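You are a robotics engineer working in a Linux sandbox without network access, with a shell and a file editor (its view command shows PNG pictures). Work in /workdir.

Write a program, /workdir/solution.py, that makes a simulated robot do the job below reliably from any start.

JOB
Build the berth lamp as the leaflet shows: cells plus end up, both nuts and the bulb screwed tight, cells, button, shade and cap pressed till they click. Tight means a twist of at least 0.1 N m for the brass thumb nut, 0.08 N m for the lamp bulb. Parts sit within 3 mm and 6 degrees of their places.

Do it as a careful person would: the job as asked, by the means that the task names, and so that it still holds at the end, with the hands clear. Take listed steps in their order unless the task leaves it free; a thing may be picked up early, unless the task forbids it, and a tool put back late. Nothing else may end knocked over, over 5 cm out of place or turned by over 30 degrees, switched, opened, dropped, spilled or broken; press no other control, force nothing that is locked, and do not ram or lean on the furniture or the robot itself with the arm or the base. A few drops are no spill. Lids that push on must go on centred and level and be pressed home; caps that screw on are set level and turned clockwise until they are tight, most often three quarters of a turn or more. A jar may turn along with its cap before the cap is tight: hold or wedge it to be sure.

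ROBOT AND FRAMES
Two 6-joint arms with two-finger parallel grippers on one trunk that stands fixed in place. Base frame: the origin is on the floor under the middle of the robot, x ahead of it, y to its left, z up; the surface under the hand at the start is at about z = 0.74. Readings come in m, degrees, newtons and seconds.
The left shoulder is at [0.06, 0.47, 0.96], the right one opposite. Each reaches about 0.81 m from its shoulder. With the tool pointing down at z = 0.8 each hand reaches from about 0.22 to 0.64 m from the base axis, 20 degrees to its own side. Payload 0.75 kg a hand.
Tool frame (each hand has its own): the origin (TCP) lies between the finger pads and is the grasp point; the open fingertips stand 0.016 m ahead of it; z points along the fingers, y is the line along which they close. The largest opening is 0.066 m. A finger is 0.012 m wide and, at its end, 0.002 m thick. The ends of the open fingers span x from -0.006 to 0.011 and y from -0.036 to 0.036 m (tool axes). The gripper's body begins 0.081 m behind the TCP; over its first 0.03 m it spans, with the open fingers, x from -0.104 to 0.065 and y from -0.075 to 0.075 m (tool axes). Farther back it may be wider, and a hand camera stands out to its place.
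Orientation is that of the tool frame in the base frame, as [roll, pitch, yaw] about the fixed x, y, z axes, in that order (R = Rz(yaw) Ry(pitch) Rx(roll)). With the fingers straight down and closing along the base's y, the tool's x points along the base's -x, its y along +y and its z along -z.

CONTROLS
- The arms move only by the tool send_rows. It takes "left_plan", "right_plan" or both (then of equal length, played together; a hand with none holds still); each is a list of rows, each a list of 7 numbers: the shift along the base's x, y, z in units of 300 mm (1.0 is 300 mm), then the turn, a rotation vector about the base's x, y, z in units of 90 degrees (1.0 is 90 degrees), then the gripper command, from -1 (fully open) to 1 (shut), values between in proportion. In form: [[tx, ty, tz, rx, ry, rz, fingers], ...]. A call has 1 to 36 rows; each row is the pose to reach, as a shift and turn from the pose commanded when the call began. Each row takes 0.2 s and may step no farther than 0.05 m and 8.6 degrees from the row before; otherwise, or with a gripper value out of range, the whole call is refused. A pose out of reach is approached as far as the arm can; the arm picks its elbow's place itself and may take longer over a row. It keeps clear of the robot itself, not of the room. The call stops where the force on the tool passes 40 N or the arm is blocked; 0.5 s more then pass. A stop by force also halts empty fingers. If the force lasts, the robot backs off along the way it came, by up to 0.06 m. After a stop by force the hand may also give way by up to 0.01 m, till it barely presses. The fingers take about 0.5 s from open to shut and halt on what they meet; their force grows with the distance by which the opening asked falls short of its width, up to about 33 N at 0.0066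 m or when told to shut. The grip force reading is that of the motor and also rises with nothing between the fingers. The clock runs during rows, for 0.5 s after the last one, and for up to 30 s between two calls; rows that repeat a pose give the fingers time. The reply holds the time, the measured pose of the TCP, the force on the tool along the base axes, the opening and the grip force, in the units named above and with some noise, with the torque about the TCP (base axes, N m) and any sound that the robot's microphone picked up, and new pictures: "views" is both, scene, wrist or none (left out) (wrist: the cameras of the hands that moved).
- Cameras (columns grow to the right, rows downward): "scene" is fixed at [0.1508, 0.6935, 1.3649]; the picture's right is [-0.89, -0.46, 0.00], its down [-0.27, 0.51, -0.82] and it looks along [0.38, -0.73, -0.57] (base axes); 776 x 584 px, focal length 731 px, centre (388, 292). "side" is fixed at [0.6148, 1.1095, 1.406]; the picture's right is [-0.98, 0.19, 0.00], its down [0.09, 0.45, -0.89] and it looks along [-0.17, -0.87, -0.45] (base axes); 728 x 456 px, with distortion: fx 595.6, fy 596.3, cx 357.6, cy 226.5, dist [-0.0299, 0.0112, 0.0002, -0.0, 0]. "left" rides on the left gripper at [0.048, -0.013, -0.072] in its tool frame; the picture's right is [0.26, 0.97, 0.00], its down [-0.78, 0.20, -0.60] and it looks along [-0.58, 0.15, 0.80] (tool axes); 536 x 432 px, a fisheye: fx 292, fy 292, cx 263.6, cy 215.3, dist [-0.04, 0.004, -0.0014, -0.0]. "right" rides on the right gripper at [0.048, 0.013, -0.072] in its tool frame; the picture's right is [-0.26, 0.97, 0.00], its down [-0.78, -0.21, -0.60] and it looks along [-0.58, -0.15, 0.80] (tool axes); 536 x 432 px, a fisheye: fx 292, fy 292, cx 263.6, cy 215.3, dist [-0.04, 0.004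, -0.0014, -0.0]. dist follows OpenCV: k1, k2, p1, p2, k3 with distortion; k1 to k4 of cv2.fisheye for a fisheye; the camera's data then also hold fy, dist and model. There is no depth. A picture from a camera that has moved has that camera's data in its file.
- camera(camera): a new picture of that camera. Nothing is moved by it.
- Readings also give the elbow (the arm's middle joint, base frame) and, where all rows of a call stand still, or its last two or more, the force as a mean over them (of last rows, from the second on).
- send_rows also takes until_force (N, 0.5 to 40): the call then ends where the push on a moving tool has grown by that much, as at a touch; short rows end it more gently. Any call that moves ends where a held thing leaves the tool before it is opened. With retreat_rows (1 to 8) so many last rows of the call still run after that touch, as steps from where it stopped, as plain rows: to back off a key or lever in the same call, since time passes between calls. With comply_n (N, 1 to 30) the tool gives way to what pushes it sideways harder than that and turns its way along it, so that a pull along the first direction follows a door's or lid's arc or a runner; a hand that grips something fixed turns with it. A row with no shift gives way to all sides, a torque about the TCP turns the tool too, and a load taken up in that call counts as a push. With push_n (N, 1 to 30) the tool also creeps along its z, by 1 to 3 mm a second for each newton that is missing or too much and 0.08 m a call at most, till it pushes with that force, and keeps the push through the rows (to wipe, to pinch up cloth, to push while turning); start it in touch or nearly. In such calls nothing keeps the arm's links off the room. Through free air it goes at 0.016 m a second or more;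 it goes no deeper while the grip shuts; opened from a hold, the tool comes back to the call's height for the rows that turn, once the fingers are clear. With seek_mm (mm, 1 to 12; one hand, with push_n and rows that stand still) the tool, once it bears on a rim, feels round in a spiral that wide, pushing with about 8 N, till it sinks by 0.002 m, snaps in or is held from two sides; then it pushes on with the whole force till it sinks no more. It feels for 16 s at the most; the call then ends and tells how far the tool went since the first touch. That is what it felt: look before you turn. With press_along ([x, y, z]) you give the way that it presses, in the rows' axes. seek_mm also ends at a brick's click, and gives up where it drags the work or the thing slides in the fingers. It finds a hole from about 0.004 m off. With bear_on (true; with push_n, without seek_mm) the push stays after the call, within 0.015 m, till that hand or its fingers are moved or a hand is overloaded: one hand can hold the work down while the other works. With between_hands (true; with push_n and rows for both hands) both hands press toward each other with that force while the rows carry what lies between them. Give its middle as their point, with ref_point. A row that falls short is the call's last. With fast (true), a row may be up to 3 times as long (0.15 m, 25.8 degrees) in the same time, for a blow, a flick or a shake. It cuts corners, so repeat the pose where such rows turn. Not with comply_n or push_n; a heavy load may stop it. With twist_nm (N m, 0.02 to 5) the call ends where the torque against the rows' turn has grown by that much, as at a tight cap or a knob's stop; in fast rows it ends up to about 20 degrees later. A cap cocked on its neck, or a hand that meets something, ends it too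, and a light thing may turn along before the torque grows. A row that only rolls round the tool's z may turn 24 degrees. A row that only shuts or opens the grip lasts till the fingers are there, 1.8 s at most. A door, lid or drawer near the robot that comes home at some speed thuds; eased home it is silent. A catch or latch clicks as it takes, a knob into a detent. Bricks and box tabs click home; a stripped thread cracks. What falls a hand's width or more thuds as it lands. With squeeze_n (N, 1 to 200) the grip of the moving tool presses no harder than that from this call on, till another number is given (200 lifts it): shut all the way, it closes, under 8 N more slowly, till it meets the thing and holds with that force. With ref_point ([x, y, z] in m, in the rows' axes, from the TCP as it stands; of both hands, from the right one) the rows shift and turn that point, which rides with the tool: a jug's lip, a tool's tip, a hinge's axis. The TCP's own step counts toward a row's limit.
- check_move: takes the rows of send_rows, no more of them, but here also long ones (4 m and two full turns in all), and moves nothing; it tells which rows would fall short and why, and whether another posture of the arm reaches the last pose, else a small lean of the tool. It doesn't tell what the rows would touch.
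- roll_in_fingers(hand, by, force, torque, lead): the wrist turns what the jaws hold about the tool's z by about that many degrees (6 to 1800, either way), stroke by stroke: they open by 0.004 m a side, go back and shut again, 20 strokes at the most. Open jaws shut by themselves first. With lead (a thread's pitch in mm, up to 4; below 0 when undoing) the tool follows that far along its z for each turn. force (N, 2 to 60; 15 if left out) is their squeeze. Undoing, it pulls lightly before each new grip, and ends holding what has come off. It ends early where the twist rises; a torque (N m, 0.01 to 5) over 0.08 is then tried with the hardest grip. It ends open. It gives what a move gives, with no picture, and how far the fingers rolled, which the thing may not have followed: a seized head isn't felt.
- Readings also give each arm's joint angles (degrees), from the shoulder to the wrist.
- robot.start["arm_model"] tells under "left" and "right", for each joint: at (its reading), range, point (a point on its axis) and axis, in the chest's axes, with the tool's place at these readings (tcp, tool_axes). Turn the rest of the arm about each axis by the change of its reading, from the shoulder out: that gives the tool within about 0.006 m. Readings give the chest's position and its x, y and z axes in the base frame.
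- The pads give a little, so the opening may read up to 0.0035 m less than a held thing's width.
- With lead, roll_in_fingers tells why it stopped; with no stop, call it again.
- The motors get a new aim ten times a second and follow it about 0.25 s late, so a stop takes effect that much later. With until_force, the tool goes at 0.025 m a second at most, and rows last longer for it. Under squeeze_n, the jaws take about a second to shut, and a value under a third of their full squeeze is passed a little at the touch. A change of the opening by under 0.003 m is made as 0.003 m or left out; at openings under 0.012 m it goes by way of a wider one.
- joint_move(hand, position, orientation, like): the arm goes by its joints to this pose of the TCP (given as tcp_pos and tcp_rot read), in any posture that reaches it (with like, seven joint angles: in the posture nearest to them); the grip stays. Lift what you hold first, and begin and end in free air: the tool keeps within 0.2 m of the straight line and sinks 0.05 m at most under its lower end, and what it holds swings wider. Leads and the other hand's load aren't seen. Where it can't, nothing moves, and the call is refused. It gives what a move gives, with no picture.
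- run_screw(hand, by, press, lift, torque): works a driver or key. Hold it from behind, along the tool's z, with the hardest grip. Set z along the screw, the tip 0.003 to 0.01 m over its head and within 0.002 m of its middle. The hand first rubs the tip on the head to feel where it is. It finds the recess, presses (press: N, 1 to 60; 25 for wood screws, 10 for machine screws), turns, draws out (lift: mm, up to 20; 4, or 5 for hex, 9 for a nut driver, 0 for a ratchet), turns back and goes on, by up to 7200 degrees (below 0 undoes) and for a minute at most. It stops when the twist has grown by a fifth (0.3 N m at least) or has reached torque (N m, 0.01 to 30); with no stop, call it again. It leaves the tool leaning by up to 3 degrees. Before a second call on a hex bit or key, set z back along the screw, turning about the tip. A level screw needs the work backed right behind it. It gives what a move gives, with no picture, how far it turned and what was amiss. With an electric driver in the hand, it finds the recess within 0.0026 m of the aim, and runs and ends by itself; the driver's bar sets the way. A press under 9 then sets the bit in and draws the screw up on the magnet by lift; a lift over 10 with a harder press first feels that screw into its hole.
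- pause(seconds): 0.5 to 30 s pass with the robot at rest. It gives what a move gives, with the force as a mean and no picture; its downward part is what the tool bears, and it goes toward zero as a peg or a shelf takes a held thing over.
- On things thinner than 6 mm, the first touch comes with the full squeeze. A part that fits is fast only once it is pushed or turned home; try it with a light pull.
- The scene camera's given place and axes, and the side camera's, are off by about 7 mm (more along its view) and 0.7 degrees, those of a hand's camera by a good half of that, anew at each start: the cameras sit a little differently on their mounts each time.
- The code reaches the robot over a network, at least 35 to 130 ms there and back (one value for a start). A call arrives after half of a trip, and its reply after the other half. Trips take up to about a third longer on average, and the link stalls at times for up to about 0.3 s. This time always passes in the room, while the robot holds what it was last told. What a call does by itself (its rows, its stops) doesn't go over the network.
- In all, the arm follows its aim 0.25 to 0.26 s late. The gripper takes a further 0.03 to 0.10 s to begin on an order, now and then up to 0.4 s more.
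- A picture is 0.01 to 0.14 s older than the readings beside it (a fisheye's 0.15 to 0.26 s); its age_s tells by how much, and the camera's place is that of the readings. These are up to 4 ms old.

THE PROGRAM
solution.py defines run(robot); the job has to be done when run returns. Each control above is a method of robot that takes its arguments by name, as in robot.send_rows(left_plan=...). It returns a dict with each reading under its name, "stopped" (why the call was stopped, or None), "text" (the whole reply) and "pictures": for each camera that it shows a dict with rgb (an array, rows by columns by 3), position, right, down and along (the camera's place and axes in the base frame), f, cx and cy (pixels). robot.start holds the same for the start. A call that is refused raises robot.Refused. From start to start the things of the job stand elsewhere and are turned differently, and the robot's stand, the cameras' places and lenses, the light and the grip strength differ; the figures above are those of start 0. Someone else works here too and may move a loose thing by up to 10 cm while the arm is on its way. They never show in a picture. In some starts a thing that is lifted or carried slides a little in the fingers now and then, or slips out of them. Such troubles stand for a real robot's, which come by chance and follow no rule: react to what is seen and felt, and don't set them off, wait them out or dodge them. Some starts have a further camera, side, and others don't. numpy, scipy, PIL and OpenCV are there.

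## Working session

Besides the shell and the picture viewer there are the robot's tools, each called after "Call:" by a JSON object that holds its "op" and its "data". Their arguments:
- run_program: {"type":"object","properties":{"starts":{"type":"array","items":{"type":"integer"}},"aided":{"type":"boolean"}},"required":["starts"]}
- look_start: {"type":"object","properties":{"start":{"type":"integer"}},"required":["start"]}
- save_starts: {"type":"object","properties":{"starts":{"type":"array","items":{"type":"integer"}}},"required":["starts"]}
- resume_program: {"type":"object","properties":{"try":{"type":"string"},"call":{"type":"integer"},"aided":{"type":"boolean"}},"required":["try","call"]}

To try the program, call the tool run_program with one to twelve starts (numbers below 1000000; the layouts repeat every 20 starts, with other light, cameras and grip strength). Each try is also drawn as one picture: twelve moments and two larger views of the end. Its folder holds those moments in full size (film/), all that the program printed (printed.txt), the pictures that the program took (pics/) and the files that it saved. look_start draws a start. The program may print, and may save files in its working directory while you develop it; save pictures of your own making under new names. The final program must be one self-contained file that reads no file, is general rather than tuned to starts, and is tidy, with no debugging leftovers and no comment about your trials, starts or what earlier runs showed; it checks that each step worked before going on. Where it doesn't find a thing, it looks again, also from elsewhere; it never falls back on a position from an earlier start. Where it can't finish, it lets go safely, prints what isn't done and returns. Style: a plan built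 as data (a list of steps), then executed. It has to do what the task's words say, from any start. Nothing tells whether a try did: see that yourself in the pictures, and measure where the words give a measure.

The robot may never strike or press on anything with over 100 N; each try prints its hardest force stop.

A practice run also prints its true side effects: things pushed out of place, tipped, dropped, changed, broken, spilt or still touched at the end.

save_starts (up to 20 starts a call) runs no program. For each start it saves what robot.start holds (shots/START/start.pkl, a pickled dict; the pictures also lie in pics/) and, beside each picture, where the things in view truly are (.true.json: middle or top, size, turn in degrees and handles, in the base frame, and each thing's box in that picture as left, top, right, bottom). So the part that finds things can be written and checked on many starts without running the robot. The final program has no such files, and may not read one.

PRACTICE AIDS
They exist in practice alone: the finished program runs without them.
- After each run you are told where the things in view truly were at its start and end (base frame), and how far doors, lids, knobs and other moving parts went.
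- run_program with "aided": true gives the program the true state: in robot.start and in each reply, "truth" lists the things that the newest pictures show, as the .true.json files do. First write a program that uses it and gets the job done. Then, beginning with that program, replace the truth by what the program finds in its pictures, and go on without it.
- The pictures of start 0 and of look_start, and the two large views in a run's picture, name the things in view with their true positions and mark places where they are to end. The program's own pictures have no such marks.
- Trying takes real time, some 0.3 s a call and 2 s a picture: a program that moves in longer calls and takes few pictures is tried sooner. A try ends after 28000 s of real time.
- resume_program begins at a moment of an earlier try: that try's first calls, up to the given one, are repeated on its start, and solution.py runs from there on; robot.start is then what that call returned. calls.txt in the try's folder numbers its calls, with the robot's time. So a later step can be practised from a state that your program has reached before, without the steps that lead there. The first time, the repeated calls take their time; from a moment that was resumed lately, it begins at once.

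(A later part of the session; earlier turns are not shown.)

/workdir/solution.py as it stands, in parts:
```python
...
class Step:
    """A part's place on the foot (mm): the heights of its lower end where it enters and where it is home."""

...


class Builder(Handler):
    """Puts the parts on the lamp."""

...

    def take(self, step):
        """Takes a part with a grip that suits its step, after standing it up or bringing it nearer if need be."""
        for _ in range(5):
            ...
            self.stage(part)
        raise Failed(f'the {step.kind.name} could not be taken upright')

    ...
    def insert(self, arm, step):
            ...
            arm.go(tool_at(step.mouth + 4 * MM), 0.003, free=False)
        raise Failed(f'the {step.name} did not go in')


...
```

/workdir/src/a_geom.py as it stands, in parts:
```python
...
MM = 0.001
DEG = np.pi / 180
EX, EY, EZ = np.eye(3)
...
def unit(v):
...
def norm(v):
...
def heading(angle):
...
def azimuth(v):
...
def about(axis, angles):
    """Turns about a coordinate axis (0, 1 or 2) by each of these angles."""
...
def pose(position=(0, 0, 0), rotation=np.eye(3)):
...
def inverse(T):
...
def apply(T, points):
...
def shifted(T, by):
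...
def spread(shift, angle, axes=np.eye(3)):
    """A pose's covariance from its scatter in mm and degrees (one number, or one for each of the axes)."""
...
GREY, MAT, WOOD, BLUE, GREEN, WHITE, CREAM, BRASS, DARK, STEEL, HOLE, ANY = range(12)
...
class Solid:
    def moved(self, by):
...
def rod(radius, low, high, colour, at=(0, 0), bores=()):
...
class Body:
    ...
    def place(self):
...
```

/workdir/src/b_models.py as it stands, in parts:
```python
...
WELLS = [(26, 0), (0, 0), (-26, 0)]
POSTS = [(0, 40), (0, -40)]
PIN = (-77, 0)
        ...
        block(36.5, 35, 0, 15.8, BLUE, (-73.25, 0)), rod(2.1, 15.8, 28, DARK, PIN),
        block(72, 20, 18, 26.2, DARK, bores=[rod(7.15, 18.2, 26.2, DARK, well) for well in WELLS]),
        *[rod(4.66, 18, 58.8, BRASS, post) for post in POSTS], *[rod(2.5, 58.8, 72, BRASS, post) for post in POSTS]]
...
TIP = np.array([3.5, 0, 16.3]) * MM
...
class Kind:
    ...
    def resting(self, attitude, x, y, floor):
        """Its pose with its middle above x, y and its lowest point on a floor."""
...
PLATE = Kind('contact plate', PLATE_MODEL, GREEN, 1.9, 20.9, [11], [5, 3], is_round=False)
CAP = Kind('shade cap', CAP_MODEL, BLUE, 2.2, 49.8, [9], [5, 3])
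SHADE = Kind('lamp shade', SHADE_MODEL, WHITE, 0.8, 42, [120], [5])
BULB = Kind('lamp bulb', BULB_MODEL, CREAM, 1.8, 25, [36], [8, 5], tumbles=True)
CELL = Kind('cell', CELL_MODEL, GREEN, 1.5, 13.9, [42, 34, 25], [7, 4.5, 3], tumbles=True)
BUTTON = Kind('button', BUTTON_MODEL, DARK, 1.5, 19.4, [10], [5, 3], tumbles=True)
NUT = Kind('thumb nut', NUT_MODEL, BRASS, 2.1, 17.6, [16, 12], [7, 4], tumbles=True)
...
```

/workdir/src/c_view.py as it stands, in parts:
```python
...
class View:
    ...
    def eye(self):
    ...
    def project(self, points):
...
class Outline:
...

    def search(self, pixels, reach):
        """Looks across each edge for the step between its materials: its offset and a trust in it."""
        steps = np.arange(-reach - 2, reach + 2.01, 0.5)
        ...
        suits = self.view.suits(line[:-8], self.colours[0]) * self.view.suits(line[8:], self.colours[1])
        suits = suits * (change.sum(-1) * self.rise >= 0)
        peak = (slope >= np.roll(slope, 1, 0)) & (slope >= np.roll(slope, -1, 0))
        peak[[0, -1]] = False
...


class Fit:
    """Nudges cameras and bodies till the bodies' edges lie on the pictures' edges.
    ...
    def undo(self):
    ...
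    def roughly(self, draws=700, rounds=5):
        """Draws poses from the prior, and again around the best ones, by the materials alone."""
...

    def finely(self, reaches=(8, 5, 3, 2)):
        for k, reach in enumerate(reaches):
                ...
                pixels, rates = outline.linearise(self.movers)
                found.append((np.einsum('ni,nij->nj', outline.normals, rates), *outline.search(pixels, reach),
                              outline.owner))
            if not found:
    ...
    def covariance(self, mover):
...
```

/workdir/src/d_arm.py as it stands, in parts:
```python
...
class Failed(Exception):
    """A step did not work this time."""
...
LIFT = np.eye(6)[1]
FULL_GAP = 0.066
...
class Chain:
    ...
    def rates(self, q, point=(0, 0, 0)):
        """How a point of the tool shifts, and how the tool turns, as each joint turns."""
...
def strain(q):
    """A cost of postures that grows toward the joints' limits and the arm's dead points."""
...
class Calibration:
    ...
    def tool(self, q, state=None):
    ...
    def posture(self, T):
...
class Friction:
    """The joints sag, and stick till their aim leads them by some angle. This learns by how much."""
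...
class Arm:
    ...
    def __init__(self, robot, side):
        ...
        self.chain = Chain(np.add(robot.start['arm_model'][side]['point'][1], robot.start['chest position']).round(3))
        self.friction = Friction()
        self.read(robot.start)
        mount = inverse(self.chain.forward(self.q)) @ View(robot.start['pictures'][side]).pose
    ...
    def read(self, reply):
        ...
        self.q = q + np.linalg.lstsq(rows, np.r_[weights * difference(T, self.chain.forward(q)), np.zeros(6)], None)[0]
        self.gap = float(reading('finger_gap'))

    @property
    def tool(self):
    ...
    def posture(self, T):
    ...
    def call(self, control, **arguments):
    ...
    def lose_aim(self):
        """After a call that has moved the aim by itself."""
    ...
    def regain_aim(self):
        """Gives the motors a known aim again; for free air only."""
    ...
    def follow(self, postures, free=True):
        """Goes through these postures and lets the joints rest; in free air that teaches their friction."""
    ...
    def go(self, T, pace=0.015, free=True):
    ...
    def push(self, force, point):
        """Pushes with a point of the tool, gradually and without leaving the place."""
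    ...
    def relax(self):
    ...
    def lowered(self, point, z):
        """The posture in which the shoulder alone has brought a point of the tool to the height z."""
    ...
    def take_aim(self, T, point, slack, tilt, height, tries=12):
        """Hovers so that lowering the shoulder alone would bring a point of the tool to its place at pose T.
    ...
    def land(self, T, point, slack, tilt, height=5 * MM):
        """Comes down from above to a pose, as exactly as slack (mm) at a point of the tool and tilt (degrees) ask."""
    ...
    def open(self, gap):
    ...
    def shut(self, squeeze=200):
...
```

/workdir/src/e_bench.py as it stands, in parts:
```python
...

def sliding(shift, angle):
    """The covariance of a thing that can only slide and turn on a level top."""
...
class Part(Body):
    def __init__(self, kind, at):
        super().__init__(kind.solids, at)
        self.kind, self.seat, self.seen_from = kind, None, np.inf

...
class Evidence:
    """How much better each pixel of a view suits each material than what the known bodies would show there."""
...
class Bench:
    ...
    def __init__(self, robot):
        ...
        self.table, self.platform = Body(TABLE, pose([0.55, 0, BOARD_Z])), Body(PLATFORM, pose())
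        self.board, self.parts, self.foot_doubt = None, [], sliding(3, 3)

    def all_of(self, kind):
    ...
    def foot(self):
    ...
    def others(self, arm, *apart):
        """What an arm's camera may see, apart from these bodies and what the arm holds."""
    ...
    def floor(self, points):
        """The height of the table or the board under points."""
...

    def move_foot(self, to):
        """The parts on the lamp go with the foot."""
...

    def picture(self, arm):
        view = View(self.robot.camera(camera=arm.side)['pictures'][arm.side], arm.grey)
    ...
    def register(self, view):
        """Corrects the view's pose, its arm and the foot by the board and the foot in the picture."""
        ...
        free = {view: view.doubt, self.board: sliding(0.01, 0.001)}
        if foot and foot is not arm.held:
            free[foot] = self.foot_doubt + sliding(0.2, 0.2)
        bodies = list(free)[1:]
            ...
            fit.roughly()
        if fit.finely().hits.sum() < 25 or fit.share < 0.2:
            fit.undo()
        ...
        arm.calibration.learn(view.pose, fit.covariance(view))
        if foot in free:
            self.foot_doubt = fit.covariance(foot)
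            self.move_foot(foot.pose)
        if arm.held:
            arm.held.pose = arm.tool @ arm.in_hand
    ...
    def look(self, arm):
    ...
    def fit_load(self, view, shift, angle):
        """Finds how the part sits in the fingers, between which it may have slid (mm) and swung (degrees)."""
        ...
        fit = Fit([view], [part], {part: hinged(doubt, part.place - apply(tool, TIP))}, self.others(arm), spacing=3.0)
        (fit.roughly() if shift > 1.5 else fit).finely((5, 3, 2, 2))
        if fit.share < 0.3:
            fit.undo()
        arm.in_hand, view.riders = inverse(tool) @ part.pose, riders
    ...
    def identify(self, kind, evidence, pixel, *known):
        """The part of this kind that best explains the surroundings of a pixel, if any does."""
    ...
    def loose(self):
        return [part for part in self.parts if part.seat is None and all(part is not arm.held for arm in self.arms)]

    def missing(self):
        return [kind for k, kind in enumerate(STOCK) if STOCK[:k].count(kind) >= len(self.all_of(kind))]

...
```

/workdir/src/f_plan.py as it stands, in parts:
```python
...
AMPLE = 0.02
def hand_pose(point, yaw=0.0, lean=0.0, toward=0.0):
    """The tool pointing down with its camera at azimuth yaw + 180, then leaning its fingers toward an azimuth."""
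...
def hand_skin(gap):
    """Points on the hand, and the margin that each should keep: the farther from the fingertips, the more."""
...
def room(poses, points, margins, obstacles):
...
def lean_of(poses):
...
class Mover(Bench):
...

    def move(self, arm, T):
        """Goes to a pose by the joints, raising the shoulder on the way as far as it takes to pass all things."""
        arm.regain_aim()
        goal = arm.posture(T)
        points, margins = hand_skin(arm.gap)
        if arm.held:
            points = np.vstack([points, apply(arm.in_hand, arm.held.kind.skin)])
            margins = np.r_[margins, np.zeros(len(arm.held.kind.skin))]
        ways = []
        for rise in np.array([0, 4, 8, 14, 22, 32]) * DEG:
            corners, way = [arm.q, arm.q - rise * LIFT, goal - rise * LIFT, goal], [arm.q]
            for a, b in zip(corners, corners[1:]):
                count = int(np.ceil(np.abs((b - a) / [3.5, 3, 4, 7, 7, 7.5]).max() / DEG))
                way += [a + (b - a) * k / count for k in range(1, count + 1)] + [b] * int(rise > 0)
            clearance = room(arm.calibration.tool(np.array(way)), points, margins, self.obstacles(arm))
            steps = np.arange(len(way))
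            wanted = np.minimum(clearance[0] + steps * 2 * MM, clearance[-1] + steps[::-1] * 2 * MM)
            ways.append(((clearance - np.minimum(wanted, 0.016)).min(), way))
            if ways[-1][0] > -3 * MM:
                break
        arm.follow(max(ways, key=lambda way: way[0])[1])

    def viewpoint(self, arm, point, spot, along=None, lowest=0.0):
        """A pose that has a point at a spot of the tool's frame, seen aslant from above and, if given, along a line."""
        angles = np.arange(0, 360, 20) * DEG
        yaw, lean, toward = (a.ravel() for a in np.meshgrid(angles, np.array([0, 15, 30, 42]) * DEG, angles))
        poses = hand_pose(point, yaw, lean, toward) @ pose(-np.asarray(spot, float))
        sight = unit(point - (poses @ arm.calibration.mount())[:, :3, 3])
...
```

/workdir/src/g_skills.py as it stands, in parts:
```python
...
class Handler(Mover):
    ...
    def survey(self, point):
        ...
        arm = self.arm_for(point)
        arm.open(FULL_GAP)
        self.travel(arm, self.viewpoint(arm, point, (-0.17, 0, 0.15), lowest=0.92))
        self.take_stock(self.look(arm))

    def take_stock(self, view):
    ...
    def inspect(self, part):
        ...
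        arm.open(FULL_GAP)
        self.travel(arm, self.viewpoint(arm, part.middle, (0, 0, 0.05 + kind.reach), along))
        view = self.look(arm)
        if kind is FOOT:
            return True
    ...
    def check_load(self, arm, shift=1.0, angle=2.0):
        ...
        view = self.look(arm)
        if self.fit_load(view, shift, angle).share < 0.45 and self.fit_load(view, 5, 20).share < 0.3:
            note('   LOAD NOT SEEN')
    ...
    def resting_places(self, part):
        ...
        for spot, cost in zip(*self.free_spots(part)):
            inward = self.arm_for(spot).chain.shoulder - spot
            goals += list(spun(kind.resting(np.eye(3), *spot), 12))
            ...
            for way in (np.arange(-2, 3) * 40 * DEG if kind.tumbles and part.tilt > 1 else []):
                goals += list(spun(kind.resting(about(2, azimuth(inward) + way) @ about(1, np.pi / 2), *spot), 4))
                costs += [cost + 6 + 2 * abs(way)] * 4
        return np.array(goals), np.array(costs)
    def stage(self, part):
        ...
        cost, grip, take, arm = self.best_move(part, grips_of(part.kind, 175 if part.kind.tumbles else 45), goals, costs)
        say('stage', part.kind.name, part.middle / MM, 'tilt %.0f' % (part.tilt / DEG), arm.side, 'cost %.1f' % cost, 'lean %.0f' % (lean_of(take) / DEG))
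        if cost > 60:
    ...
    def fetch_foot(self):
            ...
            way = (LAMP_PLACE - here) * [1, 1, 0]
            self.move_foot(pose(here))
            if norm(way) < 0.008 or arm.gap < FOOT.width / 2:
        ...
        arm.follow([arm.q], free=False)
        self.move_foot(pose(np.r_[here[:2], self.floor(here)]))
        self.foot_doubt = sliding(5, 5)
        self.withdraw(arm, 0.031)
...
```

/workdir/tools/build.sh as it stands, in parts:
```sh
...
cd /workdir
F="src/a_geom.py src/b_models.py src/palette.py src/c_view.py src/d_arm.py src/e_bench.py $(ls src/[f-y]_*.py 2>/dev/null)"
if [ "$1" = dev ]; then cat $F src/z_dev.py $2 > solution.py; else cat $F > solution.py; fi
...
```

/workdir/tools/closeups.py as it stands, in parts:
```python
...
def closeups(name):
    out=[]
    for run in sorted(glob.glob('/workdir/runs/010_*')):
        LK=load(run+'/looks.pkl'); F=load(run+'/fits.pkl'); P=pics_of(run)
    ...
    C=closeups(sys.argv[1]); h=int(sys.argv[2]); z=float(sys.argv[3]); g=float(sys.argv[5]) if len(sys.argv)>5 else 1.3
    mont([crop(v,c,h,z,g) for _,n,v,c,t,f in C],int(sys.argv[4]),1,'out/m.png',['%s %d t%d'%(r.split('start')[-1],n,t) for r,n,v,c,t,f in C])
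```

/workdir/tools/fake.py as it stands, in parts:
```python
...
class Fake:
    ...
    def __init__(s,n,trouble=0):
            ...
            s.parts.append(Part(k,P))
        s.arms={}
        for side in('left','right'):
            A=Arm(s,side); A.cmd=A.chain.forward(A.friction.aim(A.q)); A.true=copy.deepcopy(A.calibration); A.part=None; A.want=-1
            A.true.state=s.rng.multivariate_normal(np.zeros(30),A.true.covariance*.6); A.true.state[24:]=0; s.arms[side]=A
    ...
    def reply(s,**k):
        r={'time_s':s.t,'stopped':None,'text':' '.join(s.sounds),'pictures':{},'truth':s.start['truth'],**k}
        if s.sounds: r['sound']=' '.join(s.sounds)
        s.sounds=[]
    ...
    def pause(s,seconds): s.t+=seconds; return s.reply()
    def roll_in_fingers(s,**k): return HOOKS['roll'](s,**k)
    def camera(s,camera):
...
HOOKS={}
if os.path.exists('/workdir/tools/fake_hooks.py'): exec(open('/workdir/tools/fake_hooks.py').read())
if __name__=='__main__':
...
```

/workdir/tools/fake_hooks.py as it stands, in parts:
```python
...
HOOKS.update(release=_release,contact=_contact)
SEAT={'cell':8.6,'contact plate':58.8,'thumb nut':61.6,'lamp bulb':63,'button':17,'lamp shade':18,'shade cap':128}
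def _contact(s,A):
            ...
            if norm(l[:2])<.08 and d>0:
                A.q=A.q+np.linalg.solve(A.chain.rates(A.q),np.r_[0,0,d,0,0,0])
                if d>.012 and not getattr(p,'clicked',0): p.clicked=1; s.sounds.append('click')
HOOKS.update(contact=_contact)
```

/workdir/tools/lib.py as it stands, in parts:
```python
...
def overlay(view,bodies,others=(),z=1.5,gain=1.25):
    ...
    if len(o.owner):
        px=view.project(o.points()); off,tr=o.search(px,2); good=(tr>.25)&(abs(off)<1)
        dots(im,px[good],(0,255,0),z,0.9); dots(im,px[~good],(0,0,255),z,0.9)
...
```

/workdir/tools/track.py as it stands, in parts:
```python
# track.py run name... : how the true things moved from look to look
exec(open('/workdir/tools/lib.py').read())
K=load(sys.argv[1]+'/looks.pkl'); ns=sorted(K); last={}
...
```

```bash
cd /workdir && export OPENBLAS_NUM_THREADS=1 && python - <<'E'
def sub(f,a,b,n=1):
    s=open(f).read(); assert a in s,(f,a); open(f,'w').write(s.replace(a,b,n))
s=open('src/f_plan.py').read()
a=s.index('    def move(self, arm, T):'); b=s.index('    def viewpoint(')
s=s[:a]+'''    def move(self, arm, T):
        """Goes straight up till there is room, across by the joints as high as it takes, and straight down to a pose."""
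        points, margins = hand_skin(arm.gap)
        if arm.held:
            points = np.vstack([points, apply(arm.in_hand, arm.held.kind.skin)])
            margins = np.r_[margins, np.zeros(len(arm.held.kind.skin))]
        obstacles = self.obstacles(arm)
        space = lambda postures: np.minimum(room(arm.calibration.tool(postures), points, margins, obstacles), 0.015)

        def way_up(start):
            postures = arm.posture(shifted(start, np.arange(12)[:, None] * 0.01 * EZ))
            return postures[:1 + np.argmax(space(postures) - np.isinf(strain(postures)))]

        arm.regain_aim()
        up, down, ways = way_up(arm.tool), way_up(T)[::-1], []
        for rise in np.array([0, 4, 8, 14, 22, 32]) * DEG:
            corners, way = [up[-1], up[-1] - rise * LIFT, down[0] - rise * LIFT, down[0]], [up[-1]]
            for a, b in zip(corners, corners[1:]):
                count = int(np.ceil(np.abs((b - a) / [3.5, 3, 4, 7, 7, 7.5]).max() / DEG))
                way += [a + (b - a) * k / count for k in range(1, count + 1)] + [b] * int(rise > 0)
            least = space(np.linspace(way[:-1], way[1:], 4, endpoint=False).reshape(-1, 6)).min() if way[1:] else AMPLE
            ways.append((least, way))
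            if least > space(np.array([up[-1], down[0]])).min() - 3 * MM:
                break
        arm.follow([*up[1:], *max(ways, key=lambda way: way[0])[1], *down[:-1], down[-1]])

'''+s[b:]
open('src/f_plan.py','w').write(s)
sub('src/g_skills.py','''        arm.open(FULL_GAP)
        self.travel(arm, self.viewpoint(arm, point, (-0.17, 0, 0.15), lowest=0.92))
''','''        self.travel(arm, self.viewpoint(arm, point, (-0.17, 0, 0.15), lowest=0.92))
        arm.open(FULL_GAP)
''')
sub('src/g_skills.py','''        arm.open(FULL_GAP)
        self.travel(arm, self.viewpoint(arm, part.middle, (0, 0, 0.05 + kind.reach), along))
''','''        self.travel(arm, self.viewpoint(arm, part.middle, (0, 0, 0.05 + kind.reach), along))
        arm.open(FULL_GAP)
''')
sub('src/c_view.py','''    def search(self, pixels, reach):
        """Looks across each edge for the step between its materials: its offset and a trust in it."""''','''    def search(self, pixels, reach, lenience=0.0):
        """Looks across each edge for the step between its materials: its offset and a trust in it.

        A step between other colours gets the share lenience of the trust.
        """''')
sub('src/c_view.py','''        suits = suits * (change.sum(-1) * self.rise >= 0)
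''','''        suits = np.maximum(suits, lenience) * (change.sum(-1) * self.rise >= 0)
''')
sub('src/c_view.py','def finely(self, reaches=(8, 5, 3, 2)):','def finely(self, reaches=(8, 5, 3, 2), lenience=0.0):')
sub('src/c_view.py','''rates), *outline.search(pixels, reach),
                              outline.owner))''','''rates),
                              *outline.search(pixels, reach, lenience), outline.owner))''')
sub('src/e_bench.py','if fit.finely().hits.sum() < 25','if fit.finely(lenience=LENIENCE).hits.sum() < 25')
sub('src/e_bench.py','(fit.roughly() if shift > 1.5 else fit).finely((5, 3, 2, 2))','(fit.roughly() if shift > 2 else fit).finely((5, 3, 2, 2), LENIENCE)')
sub('src/e_bench.py','def sliding(','LENIENCE = 0.45\n\n\ndef sliding(')
sub('src/b_models.py','rod(7.15, 18.2, 26.2, DARK, well)','rod(7.15, 18.2, 26.2, HOLE, well)')
sub('tools/lib.py','o.search(px,2)','o.search(px,2,LENIENCE)')
E
cat > tools/relook.py <<'E'
# relook.py run cols zoom box n... : replays look + fit_load with the present code
exec(open('/workdir/tools/lib.py').read())
import io
run=sys.argv[1]; K=load(run+'/looks.pkl'); R=Replay(run); z=float(sys.argv[3]); x,y,w,h=[int(int(a)*z) for a in sys.argv[4].split(',')]; ims=[];lab=[]
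for n in map(int,sys.argv[5:]):
    b=_L(io.BytesIO(K[n][0])).load(); b.robot=R; R.n=n; arm=b.arms[K[n][1]=='right']
    v=b.picture(arm); f=b.register(v); s='%d reg %.2f %s/%s'%(n,f.share,f.hits.astype(int),f.edges)
    bodies=[b.foot]+[p for p in b.parts if p.seat is not None]
    if arm.held:
        h0=arm.in_hand; g=b.fit_load(v,1.0,2.0); bodies.append(arm.held); v.riders=v.riders[:1]
        s+=' load %.2f'%g.share; print(s,'in hand',arm.in_hand[:3,3]/MM,arm.in_hand[:3,2]/DEG,'on foot',apply(inverse(b.foot.pose),arm.held.place)/MM,'sd',np.sqrt(np.diag(g.covariance(arm.held)))/U)
    else: print(s)
    ims.append(overlay(v,bodies,[o for o in b.others(arm) if o not in bodies],z)[y:y+h,x:x+w]); lab.append(s)
mont(ims,int(sys.argv[2]),1.0,'out/m.png',lab)
E
python tools/relook.py runs/012_start1 3 1.9 140,60,270,260 88 90 97 100 116 129
```

```text
88 reg 0.74 [223   0]/[303   0] load 0.71 in hand [ 0.74 -0.92 51.89] [  0.01   1.2  -57.28] on foot [ 30.22 207.41  30.06] sd [0.35 0.34 0.59 0.46 0.45 1.49]
90 reg 0.88 [236 418]/[307 440] load 0.75 in hand [ 1.01  0.04 51.64] [ -0.23  -0.18 -57.3 ] on foot [27.39  0.71 74.22] sd [0.32 0.4  0.63 0.56 0.45 1.48]
97 reg 0.88 [150 450]/[197 482] load 0.80 in hand [ 1.16  0.02 51.62] [ -0.39  -0.14 -57.29] on foot [28.09 -2.39 31.34] sd [0.29 0.28 0.6  0.42 0.41 1.48]
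100 reg 0.86 [134 449]/[185 489] load 0.80 in hand [ 2.98 -0.16 51.44] [ -3.01   0.16 -57.22] on foot [27.37 -1.32 27.13] sd [0.29 0.28 0.58 0.42 0.41 1.46]
116 reg 0.90 [129 481]/[173 508] load 0.63 in hand [ 2.22 -0.73 51.79] [ -2.49   0.85 -57.24] on foot [26.48 -2.04 20.78] sd [0.77 0.62 0.63 0.81 0.94 1.47]
129 reg 0.88 [176 507]/[231 548]
```

View /workdir/out/m.png

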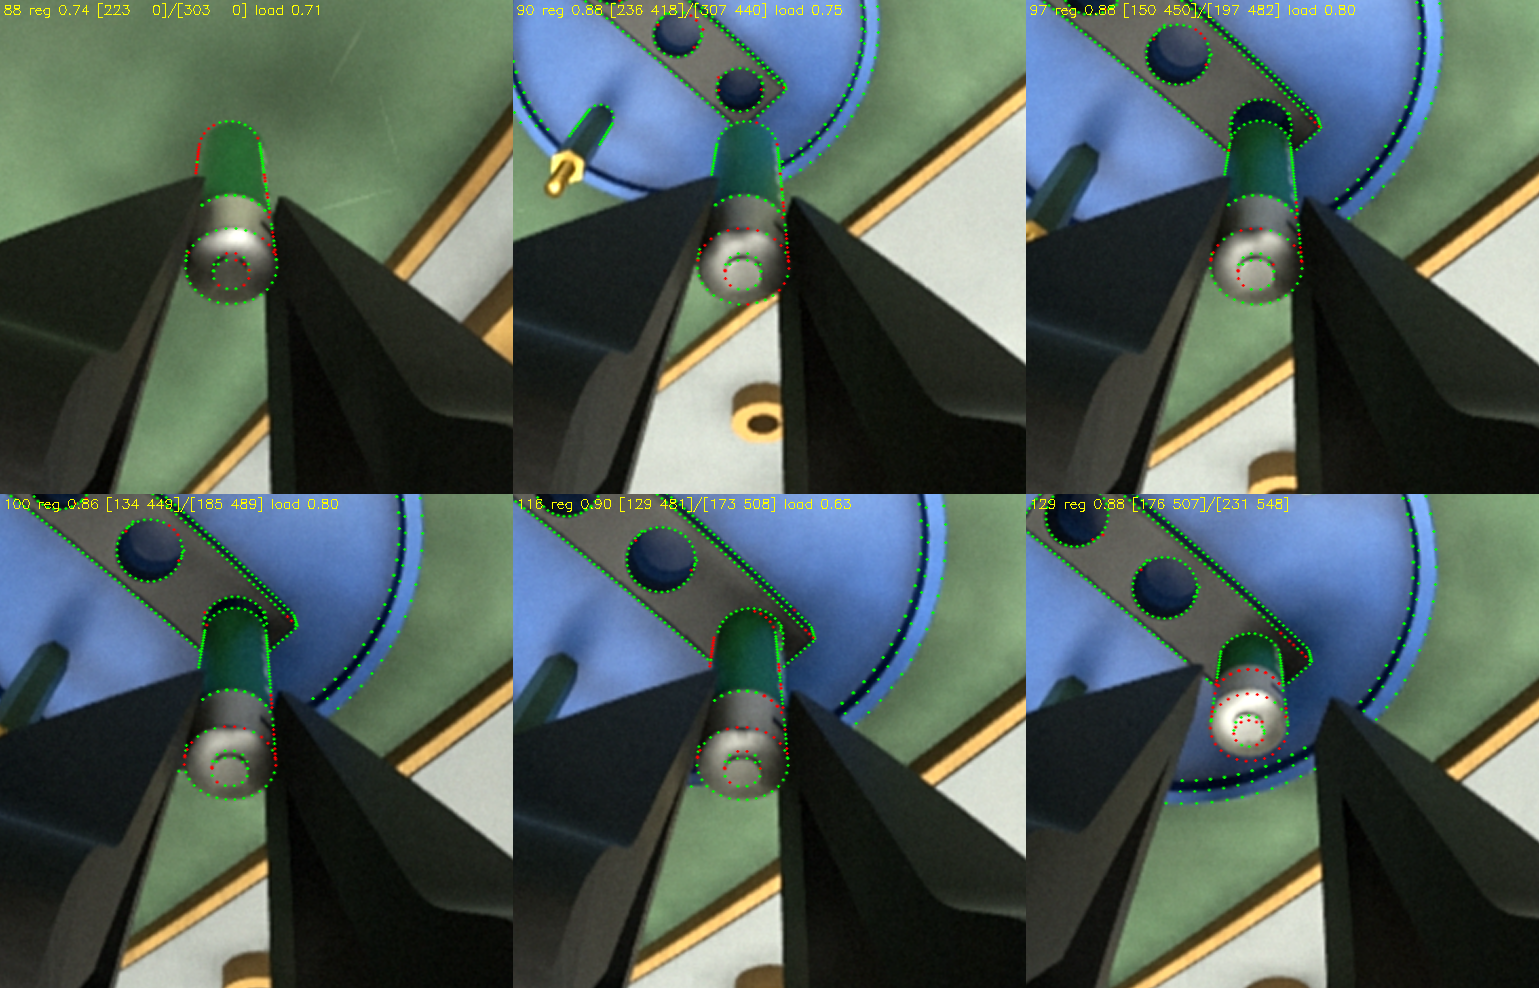

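```bash
cd /workdir && export OPENBLAS_NUM_THREADS=1 && python - <<'E'
def sub(f,a,b,n=1):
    s=open(f).read(); assert a in s,(f,a); open(f,'w').write(s.replace(a,b,n))
f='src/e_bench.py'
sub(f,'self.kind, self.seat, self.seen_from = kind, None, np.inf','self.kind, self.seen_from = kind, np.inf')
sub(f,'self.board, self.parts, self.foot_doubt = None, [], sliding(3, 3)','self.board, self.parts, self.built, self.foot_doubt = None, [], [], sliding(3, 3)')
s=open(f).read(); a=s.index('    def move_foot('); b=s.index('    def picture(')
s=s[:a]+'''    def build_in(self, part, at):
        """From now on the part is one body with the foot, at this place on it."""
        self.parts.remove(part)
        self.built.append(part.kind)
        self.foot.solids = self.foot.solids + [solid.moved(at) for solid in part.solids]

'''+s[b:]; open(f,'w').write(s)
sub(f,'''            self.move_foot(foot.pose)
''','')
sub(f,'''        if foot and foot is not arm.held:
''','''        if foot:
''')
sub(f,'if foot in free:','if foot:')
sub(f,'if part.seat is None and all(part','if all(part')
sub(f,'>= len(self.all_of(kind))]','>= len(self.all_of(kind)) + self.built.count(kind)]')
f='src/g_skills.py'
sub(f,'self.move_foot(pose(here))','foot.pose = pose(here)')
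sub(f,'self.move_foot(pose(np.r_[here[:2], self.floor(here)]))\n        self.foot_doubt = sliding(5, 5)','foot.pose, self.foot_doubt = pose(np.r_[here[:2], self.floor(here)]), sliding(5, 5)')
sub(f,"say('stage'","note('stage'")
sub(f,'''.share < 0.45 and self.fit_load(view, 5, 20).share < 0.3:''','''.share < 0.5 and self.fit_load(view, 5, 20).share < 0.5:''')
sub('src/e_bench.py','''        if fit.share < 0.3:
            fit.undo()''','''        if fit.share < 0.5:
            fit.undo()''')
sub('src/d_arm.py','''        self.gap = float(reading('finger_gap'))
''','''        self.gap = float(reading('finger_gap'))
        self.heard.append(reply.get('heard') or '')
''')
sub('src/d_arm.py','''        self.friction = Friction()
''','''        self.friction, self.heard = Friction(), []
''')
sub('tools/relook.py',"bodies=[b.foot]+[p for p in b.parts if p.seat is not None]","bodies=[b.foot]")
sub('tools/fake.py',"r['sound']=","r['heard']=")
sub('tools/fake.py',"s.arms={}\n","s.arms={}\n        for p in s.parts: p.seat=None\n")
sub('tools/fake_hooks.py',"if d>.012 and not getattr(p,'clicked',0): p.clicked=1; s.sounds.append('click')","if d>.009 and not getattr(p,'clicked',0): p.clicked=1; s.sounds.append('snap')")
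sub('tools/fake_hooks.py',"A.q=A.q+np.linalg.solve(A.chain.rates(A.q),np.r_[0,0,d,0,0,0])","A.q=A.q+np.linalg.solve(A.chain.rates(A.q),np.r_[-.5*(l[:2]-min(SITES,key=lambda c:norm(c-l[:2]))),d,0,0,0])")
E
cat >> tools/fake_hooks.py <<'E'
SITES=np.array([*WELLS,*POSTS,PIN])*MM
def _roll(s,hand,by,**k):
    A=s.arms[hand]; p=A.part; A.part=None; A.gap+=.008; A.want=1-2*A.gap/FULL_GAP
    if p is not None: p.seat=1
    return s.reply(text='the twist rose')
HOOKS.update(roll=_roll)
E
cat > src/h_main.py <<'E'


# ---------------------------------------------------------------- building the lamp

class Step:
    """A part's place on the foot (mm): the heights of its lower end where it enters and where it is home."""

    def __init__(self, name, kind, at, mouth, home, click=False, twist=0, slant=0):
        self.name, self.kind, self.at = name, kind, np.array([*at, 0]) * MM
        self.mouth, self.home, self.click, self.twist, self.slant = mouth * MM, home * MM, click, twist, slant


PLAN = [Step('far cell', CELL, WELLS[0], 26.2, 8, click=True),
        Step('middle cell', CELL, WELLS[1], 26.2, 8, click=True),
        Step('near cell', CELL, WELLS[2], 26.2, 8, click=True),
        Step('contact plate', PLATE, (0, 0), 72, 58.8, slant=25),
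        Step('left nut', NUT, POSTS[0], 72, 61.6, twist=0.1),
        Step('right nut', NUT, POSTS[1], 72, 61.6, twist=0.1),
        Step('bulb', BULB, (0, 0), 75.7, 63, twist=0.08),
        Step('button', BUTTON, PIN, 28, 17, click=True),
        Step('shade', SHADE, (0, 0), 23.2, 18, click=True, slant=20),
        Step('cap', CAP, (0, 0), 144, 129, click=True, slant=20)]


class Builder(Handler):
    """Puts the parts on the lamp."""

    def seats(self, step):
        T = self.foot.pose @ pose(step.at + step.home * EZ)
        return spun(T) if step.kind.is_round else T @ pose(rotation=about(2, np.array([0, np.pi])))

    def take(self, step):
        """Takes a part with a grip that suits its step, after standing it up or bringing it nearer if need be."""
        for _ in range(5):
            part = self.find(step.kind)
            if part.tilt < 0.5:
                cost, grip, take, arm = self.best_move(part, grips_of(step.kind, step.slant), self.seats(step))
                note('take', step.name, arm.side, 'cost %.1f' % cost, 'lean %.0f' % (lean_of(take) / DEG))
                if cost < 10:
                    self.pick(arm, part, grip, take)
                    return arm
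            self.stage(part)
        raise Failed(f'the {step.kind.name} could not be taken upright')

    def on_foot(self, part):
        return apply(inverse(self.foot.pose), part.place)

    def insert(self, arm, step):
        """Brings the part in hand over its place and lets it sink in as far as it goes under a light push."""
        part = arm.held
        seat = inverse(self.foot.pose) @ self.plan_put(arm, self.seats(step))[1]
        tool_at = lambda z: self.foot.pose @ shifted(seat, (z - step.home) * EZ) @ inverse(arm.in_hand)
        self.travel(arm, tool_at(0.128 if step.kind is SHADE else step.mouth + 0.015))
        self.check_load(arm)
        arm.go(tool_at(step.mouth + 4 * MM), 0.004)
        for attempt in range(5):
            for _ in range(2):
                self.check_load(arm)
                arm.take_aim(tool_at(step.mouth), arm.in_hand[:3, 3], 0.35, 0.8, 4 * MM)
            arm.follow([arm.lowered(arm.in_hand[:3, 3], self.foot.place[2] + step.mouth - 2 * MM)], free=False)
            for _ in range(10):
                before = self.on_foot(part)[2]
                note('   sinking', (self.on_foot(part) - step.at) / MM)
                arm.go(tool_at(before - 5 * MM), 0.002, free=False)
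                if self.on_foot(part)[2] > before - 1.2 * MM:
                    break
            self.check_load(arm)
            note('   sunk', step.name, (self.on_foot(part) - step.at) / MM)
            if self.on_foot(part)[2] < step.mouth - 2.5 * MM or step.twist or step.kind is CAP:
                return
            arm.go(tool_at(step.mouth + 4 * MM), 0.003, free=False)
        raise Failed(f'the {step.name} did not go in')

    def bear_down(self, arm, point, forces):
        """Pushes harder and harder till it clicks, and tells whether it did."""
        for force in forces:
            if 'snap' not in ''.join(arm.heard):
                arm.push(-force * EZ, point)
                show(arm, 'push %d' % force)
        arm.relax()
        return 'snap' in ''.join(arm.heard)

    def press(self, arm, step):
        """Presses the part home, with the shut fingers on its top if it takes more than the grip can give."""
        part = arm.held
        clicked = self.bear_down(arm, arm.in_hand[:3, 3], (7, 11, 15) + (20, 25, 30) * (step.kind is SHADE))
        self.withdraw(arm, arm.gap + 10 * MM)
        if not clicked and step.kind is not SHADE:
            top = self.foot.pose @ pose(step.at + (self.on_foot(part)[2] + step.kind.height) * EZ)
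            touch = hand_pose(top[:3, 3], azimuth(-arm.tool[:3, 0])) @ pose(-TIP)
            arm.go(shifted(touch, 0.012 * EZ))
            arm.shut()
            arm.land(shifted(touch, -MM * EZ), TIP, 0.7, 2)
            clicked = self.bear_down(arm, TIP, (10, 15, 20, 25, 30))
            arm.go(shifted(touch, 0.02 * EZ), free=False)
        if not clicked:
            raise Failed(f'the {step.name} did not click')

    def screw(self, arm, step):
        part, arm.held = arm.held, None
        for _ in range(8):
            reply = arm.call('roll_in_fingers', hand=arm.side, by=360, force=15, torque=1.3 * step.twist, lead=0.8)
            arm.lose_aim()
            arm.grip = 1 - 2 * arm.gap / FULL_GAP
            show(arm, 'rolled'); note('   ', [l for l in reply['text'].split('\n') if not l.startswith(('left', 'right', 'chest', 'time'))])
            self.look(arm); note('   ', truth_of(step.kind.name[-3:]))
            if 'twist' in reply['text'] and 'no ' not in reply['text'].split('twist')[0][-30:]:
                break
        self.withdraw(arm, arm.gap)

    def mount(self, step):
        arm = self.take(step)
        checkpoint(self, 'taken ' + step.name)
        part = arm.held
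        arm.heard.clear()
        self.insert(arm, step)
        checkpoint(self, 'inserted ' + step.name)
        if step.click:
            self.press(arm, step)
        elif step.twist:
            self.screw(arm, step)
        else:
            self.withdraw(arm, arm.gap + 10 * MM)
        part.pose = self.foot.pose @ pose(step.at + step.home * EZ)
        view = self.look(arm)
        fit = Fit([view], [part], {part: spread([0.4, 0.4, 3], [1, 1, 1])}, self.others(arm, part), 3.0).finely((6, 4, 3, 2), LENIENCE)
        say(step.name, 'seen', ((self.on_foot(part) - step.at) / MM).round(1), '%.2f' % fit.share, truth_of(step.kind.name[-3:])[-2:])
        self.build_in(part, step.at + step.home * EZ)
E
cat >> src/z_dev.py <<'E'


def truth_of(name):
    T = true_things(); f = [t for t in T if t['name'] == 'lamp foot']
    if not f: return []
    o = np.array(f[0]['centre']) * 1000 + [15, 0, -37]
    return [(*(np.array(t['centre']) * 1000 - o).round().astype(int).tolist(), t['tilt']) for t in T if t['name'].endswith(name) and norm((np.array(t['centre']) * 1000 - o)[:2]) < 90]
E
cat > exp/e10.py <<'E'

def experiment(robot):
    b = Builder(robot); b.get_ready()
    for _ in range(3):
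        try: b.fetch_foot(); break
        except Failed as e: say('FAILED', e)
    checkpoint(b, 'foot')
    for step in PLAN:
        for _ in range(2):
            try: b.mount(step); break
            except Failed as e:
                say('FAILED', e)
                if any(a.held for a in b.arms) or 'click' in str(e): return
        else: return
        checkpoint(b, 'done ' + step.name)
    for a in b.arms: b.park(a)
E
tools/build.sh dev exp/e10.py && (python tools/fake.py 0 & python tools/fake.py 1 > out/f3.txt; wait; cat out/f3.txt)
```

```text
[109 186s] far cell seen [-0.1  0.3  6.9] 0.84 []
[142 227s] middle cell seen [-0.2  0.4  8.1] 0.63 []
[209 332s] near cell seen [-0.3  0.5  8. ] 0.59 []
[238 368s] contact plate seen [ 0.3 -0.6 58.9] 0.87 []
[288 439s] left nut seen [ 0.3 -0.6 61.4] 0.95 []
[395 585s] FAILED the thumb nut could not be taken upright
[500 717s] FAILED the thumb nut could not be taken upright
fake time 717, pictures 105, real 68
[104 159s] far cell seen [ 0.1 -0.1  8.8] 0.94 []
[207 289s] FAILED the cell could not be taken upright
[309 417s] FAILED the cell could not be taken upright
fake time 417, pictures 64, real 59
```

```bash
cd /workdir && export OPENBLAS_NUM_THREADS=1 && grep -h "stage\|take \|down\|FAILED" out/fake1/detail.txt | head -16 | cut -c1-140; grep -h "stage\|take \|down\|FAILED" out/fake0/detail.txt | sed -n 11,24p | cut -c1-140
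```

```text
[28 56s] stage cell [412.13  94.39 746.82] tilt 91 left cost 8.6 lean 1
[42 78s]    down 30.497581563351464 [ 0.27  0.51 -1.74  0.14 -0.01  0.01]
[75 124s] take far cell left cost 0.0 lean 0
[107 164s] stage cell [360.44 220.7  746.71] tilt 90 left cost 7.1 lean 5
[122 182s]    down 6.433859416527412 [-0.19  0.02 -1.76  0.    0.01  0.03]
[128 190s] stage cell [359.77 220.18 746.69] tilt 90 left cost 7.1 lean 5
[142 207s]    down 6.328145334531139 [-1.51  1.19 -1.36  0.48  0.58 -0.03]
[148 215s] stage cell [358.41 221.29 746.74] tilt 90 left cost 7.1 lean 5
[163 234s]    down 6.348507626001496 [-0.24 -0.08 -1.35  0.02  0.03 -0.  ]
[169 242s] stage cell [359.73 220.06 746.78] tilt 90 left cost 7.1 lean 5
[184 260s]    down 6.34460523900378 [-0.24 -0.06 -2.1   0.04  0.06  0.02]
[190 268s] stage cell [359.74 219.98 746.73] tilt 90 left cost 7.1 lean 5
[204 285s]    down 6.379253818033791 [-2.53  1.97 -2.57  0.59  0.7   0.03]
[207 289s] FAILED the cell could not be taken upright
[210 293s] stage cell [357.44 222.16 746.73] tilt 90 left cost 7.1 lean 5
[224 310s]    down 6.477981158386835 [-2.26  1.62 -2.59  0.57  0.73 -0.03]
[262 405s] take left nut left cost 0.1 lean 0
[292 444s] stage thumb nut [567.39 242.57 760.67] tilt 90 left cost 7.7 lean 5
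[308 476s]    down 7.026105420104022 [-0.4   0.19 -2.48  0.13  0.12 -0.09]
[314 484s] stage thumb nut [359.5  220.21 748.6 ] tilt 90 left cost 6.6 lean 5
[329 502s]    down 6.344737497123085 [ 0.25 -0.03 -1.21 -0.04 -0.09 -0.08]
[335 510s] stage thumb nut [360.13 220.01 748.61] tilt 90 left cost 6.6 lean 5
[350 528s]    down 6.328846808386183 [-0.03  0.2  -1.98 -0.04  0.01  0.12]
[356 537s] stage thumb nut [359.87 220.02 748.62] tilt 90 left cost 6.6 lean 5
[371 555s]    down 6.334513922330888 [ 0.21  0.15 -1.84  0.01  0.01  0.05]
[377 563s] stage thumb nut [360.09 220.08 748.6 ] tilt 90 left cost 6.6 lean 5
[392 581s]    down 6.303523205573165 [ 0.33 -0.01 -1.56 -0.01 -0.02  0.07]
[395 585s] FAILED the thumb nut could not be taken upright
[398 589s] stage thumb nut [360.35 219.9  748.59] tilt 90 left cost 6.6 lean 5
[413 608s]    down 6.308957165578047 [ 0.01  0.14 -1.46 -0.04 -0.01  0.14]
```

```bash
cd /workdir && export OPENBLAS_NUM_THREADS=1 && cat > /tmp/p.py <<'E'
exec(open('/workdir/tools/lib.py').read())
import time
note=say=show=lambda *a:None
b=load(sorted(glob.glob('out/fake1/state_*.pkl'),key=lambda f:int(f.split('_')[-1][:-4]))[0]); b.parts=[b.foot]
arm=b.arms[0]
for kind in (CELL,NUT,BULB,BUTTON):
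  for spot in ([.36,.22,.74],[.32,.33,.74]):
    out=[]; t=time.time()
    for way in range(-180,180,30):
        inward=arm.chain.shoulder-spot
        p=Part(kind,kind.resting(about(2,azimuth(inward)+way*DEG)@about(1,np.pi/2),*spot)); b.parts=[b.foot,p]
        goals=np.concatenate([spun(kind.resting(np.eye(3),*s),12) for s in ([.36,.22,.74],[.32,.22,.74],[.36,.29,.74],[.36,.15,.74])])
        c,g,T=b.plan_move(arm,p,grips_of(kind),goals)
        out.append('%d:%.1f'%(way,c))
    print(kind.name,spot,' '.join(out),'%.1fs'%((time.time()-t)/12))
E
python /tmp/p.py
```

```text
cell [0.36, 0.22, 0.74] -180:2.9 -150:2.8 -120:2.8 -90:2.8 -60:2.8 -30:4.8 0:15.1 30:4.8 60:2.8 90:2.8 120:3.1 150:2.8 0.8s
cell [0.32, 0.33, 0.74] -180:2.8 -150:2.8 -120:2.7 -90:2.7 -60:3.5 -30:13.4 0:179.3 30:292.8 60:17.7 90:11.8 120:2.7 150:2.8 0.7s
thumb nut [0.36, 0.22, 0.74] -180:2.7 -150:2.5 -120:2.5 -90:2.3 -60:2.4 -30:4.5 0:10.8 30:27.1 60:11.7 90:2.2 120:2.6 150:2.3 0.5s
thumb nut [0.32, 0.33, 0.74] -180:2.3 -150:2.3 -120:2.2 -90:2.2 -60:3.0 -30:9.5 0:533.2 30:433.9 60:78.2 90:8.1 120:2.2 150:2.2 0.4s
lamp bulb [0.36, 0.22, 0.74] -180:2.0 -150:2.0 -120:2.0 -90:1.9 -60:1.9 -30:4.0 0:6.9 30:4.0 60:2.2 90:1.8 120:2.2 150:1.9 0.2s
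lamp bulb [0.32, 0.33, 0.74] -180:2.0 -150:1.9 -120:1.7 -90:1.7 -60:2.6 -30:5.6 0:346.8 30:364.5 60:14.4 90:3.9 120:1.7 150:1.9 0.2s
button [0.36, 0.22, 0.74] -180:2.6 -150:2.6 -120:2.4 -90:2.3 -60:2.4 -30:4.4 0:8.1 30:156.3 60:4.8 90:2.2 120:2.5 150:2.3 0.5s
button [0.32, 0.33, 0.74] -180:2.3 -150:2.3 -120:2.2 -90:2.2 -60:3.0 -30:6.4 0:598.3 30:479.5 60:141.0 90:4.4 120:2.2 150:2.2 0.3s
```

```bash
cd /workdir && export OPENBLAS_NUM_THREADS=1 && python - <<'E'
def sub(f,a,b,n=1):
    s=open(f).read(); assert a in s,(f,a); open(f,'w').write(s.replace(a,b,n))
f='src/g_skills.py'
sub(f,'inward = self.arm_for(spot).chain.shoulder - spot','outward = azimuth(spot - self.arm_for(spot).chain.shoulder)')
sub(f,'azimuth(inward) + way','outward + way')
sub(f,'[cost + 6 + 2 * abs(way)]','[cost + 8 + abs(way)]')
E
tools/build.sh dev exp/e10.py && (python tools/fake.py 0 & python tools/fake.py 1 > out/f3.txt; wait; cat out/f3.txt)
```

```text
[109 186s] far cell seen [-0.1  0.3  6.9] 0.84 []
[142 227s] middle cell seen [-0.2  0.4  8.1] 0.63 []
[209 332s] near cell seen [-0.3  0.5  8. ] 0.59 []
[238 368s] contact plate seen [ 0.3 -0.6 58.9] 0.87 []
[288 439s] left nut seen [ 0.3 -0.6 61.4] 0.95 []
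[383 568s] right nut seen [ 0.2 -0.3 61.5] 0.98 []
[436 650s] bulb seen [ 0.   0.4 64.5] 0.81 []
[514 779s] button seen [-0.4 -1.1 17.7] 0.66 []
[554 838s] shade seen [-0.   0.4 17.9] 0.99 []
[585 882s] cap seen [ -1.1   0.4 128.5] 0.99 []
fake time 889, pictures 127, real 73
[126 191s] far cell seen [-0.1  0.3  7.1] 0.91 []
[178 266s] middle cell seen [-0.2  0.4  8.4] 0.78 []
[233 349s] near cell seen [-0.2  0.4  8.3] 0.80 []
[284 414s] contact plate seen [ 0.1 -0.9 59. ] 0.94 []
[335 486s] left nut seen [ 0.2 -0.2 61.4] 0.99 []
[408 594s] right nut seen [ 0.2  0.1 61.7] 0.98 []
[472 690s] bulb seen [-0.2  0.1 63.4] 0.94 []
[562 823s] button seen [-0.1  0.1 17. ] 0.04 []
[612 901s] shade seen [-1.1 -1.6 18. ] 0.99 []
[643 944s] cap seen [ -0.2   1.1 127.7] 0.97 []
fake time 950, pictures 135, real 80
```

```bash
cd /workdir && export OPENBLAS_NUM_THREADS=1 && cat > /tmp/p.py <<'E'
exec(open('/workdir/tools/lib.py').read())
import io,re
ims=[];lab=[]
jobs=[('runs/011_start1',143),('runs/011_start1',164),('runs/011_start1',146)]
for run in sorted(glob.glob('runs/010_*')):
    jobs+=[(run,int(l[1:].split()[0])) for l in open(run+'/detail.txt') if 'CLOSE dimmer' in l]
for run,n in jobs:
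    K=load(run+'/looks.pkl'); R=Replay(run); ns=sorted(K)
    if n not in K: continue
    b=_L(io.BytesIO(K[n][0])).load(); b.robot=R; R.n=n; arm=b.arms[K[n][1]=='right']; b.built=[]
    b.parts=[p for p in b.parts if p.kind is not BUTTON]
    v=b.picture(arm); b.register(v)
    T=[t for t in K[ns[min(ns.index(n)+1,len(ns)-1)]][2] if 'button' in t['name']]
    if not T: continue
    t=T[-1]; p=b.identify(BUTTON,Evidence(v,b.others(arm)),v.project(t['centre']))
    if not p: print(run,n,'none'); continue
    s=unit(v.eye-p.middle)@p.pose[:3,2]; z=BUTTON.height*(s>0)
    def bright(radii):
        pts=np.array([r*MM*heading(a)+z*EZ for r in radii for a in np.arange(16)*np.pi/8]); px=v.project(apply(p.pose,pts)).astype(np.float32)
        return cv2.remap(v.image,px[None,:,0],px[None,:,1],cv2.INTER_LINEAR).mean()
    prof=[bright([r]) for r in (0.5,1.5,2.5,3.5,4.5,5.5,6.5,7.5)]
    print(run[5:],n,'true tilt',t['tilt'],'seen %.0f facing %.2f'%(p.tilt/DEG,abs(s)),(np.array(prof)*100).round().astype(int))
    c=v.project(p.middle).astype(int); im=np.clip(v.rgb[max(c[1]-40,0):c[1]+40,max(c[0]-40,0):c[0]+40,::-1]*3,0,255).astype(np.uint8)
    ims.append(cv2.resize(im,(240,240),interpolation=cv2.INTER_CUBIC)); lab.append('%s %d t%d'%(run[-4:],n,t['tilt']))
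mont(ims,5,1.0,'out/m.png',lab)
E
python /tmp/p.py
```

```text
011_start1 143 true tilt 0 seen 180 facing 0.85 [53 53 53 52 51 50 49 48]
011_start1 164 true tilt 90 seen 90 facing 0.40 [ 6  8 10 11 12 12 13 15]
runs/011_start1 146 none
010_start11 55 true tilt 90 seen 90 facing 0.48 [ 7  7  6  5  6  7  9 12]
010_start11 57 true tilt 90 seen 90 facing 0.46 [6 7 7 7 7 7 7 8]
010_start2 55 true tilt 180 seen 180 facing 0.84 [ 1  1  2 20 38 39 39 39]
010_start2 57 true tilt 180 seen 180 facing 0.89 [ 2  1  3 25 49 50 50 50]
010_start23 55 true tilt 0 seen 180 facing 0.83 [63 64 63 63 62 61 60 58]
010_start23 57 true tilt 0 seen 0 facing 0.89 [48 48 47 46 46 44 43 42]
010_start24 55 true tilt 0 seen 0 facing 0.99 [43 43 43 43 43 43 44 45]
010_start24 57 true tilt 0 seen 180 facing 0.81 [40 40 40 40 40 39 39 41]
010_start25 55 true tilt 180 seen 0 facing 0.82 [ 1  1  4 30 55 56 55 55]
010_start25 57 true tilt 180 seen 180 facing 0.86 [ 2  1  2 10 20 20 20 20]
010_start8 55 true tilt 0 seen 0 facing 0.84 [56 56 56 55 55 54 53 51]
010_start8 57 true tilt 0 seen 180 facing 0.87 [51 51 51 50 50 49 48 46]
```

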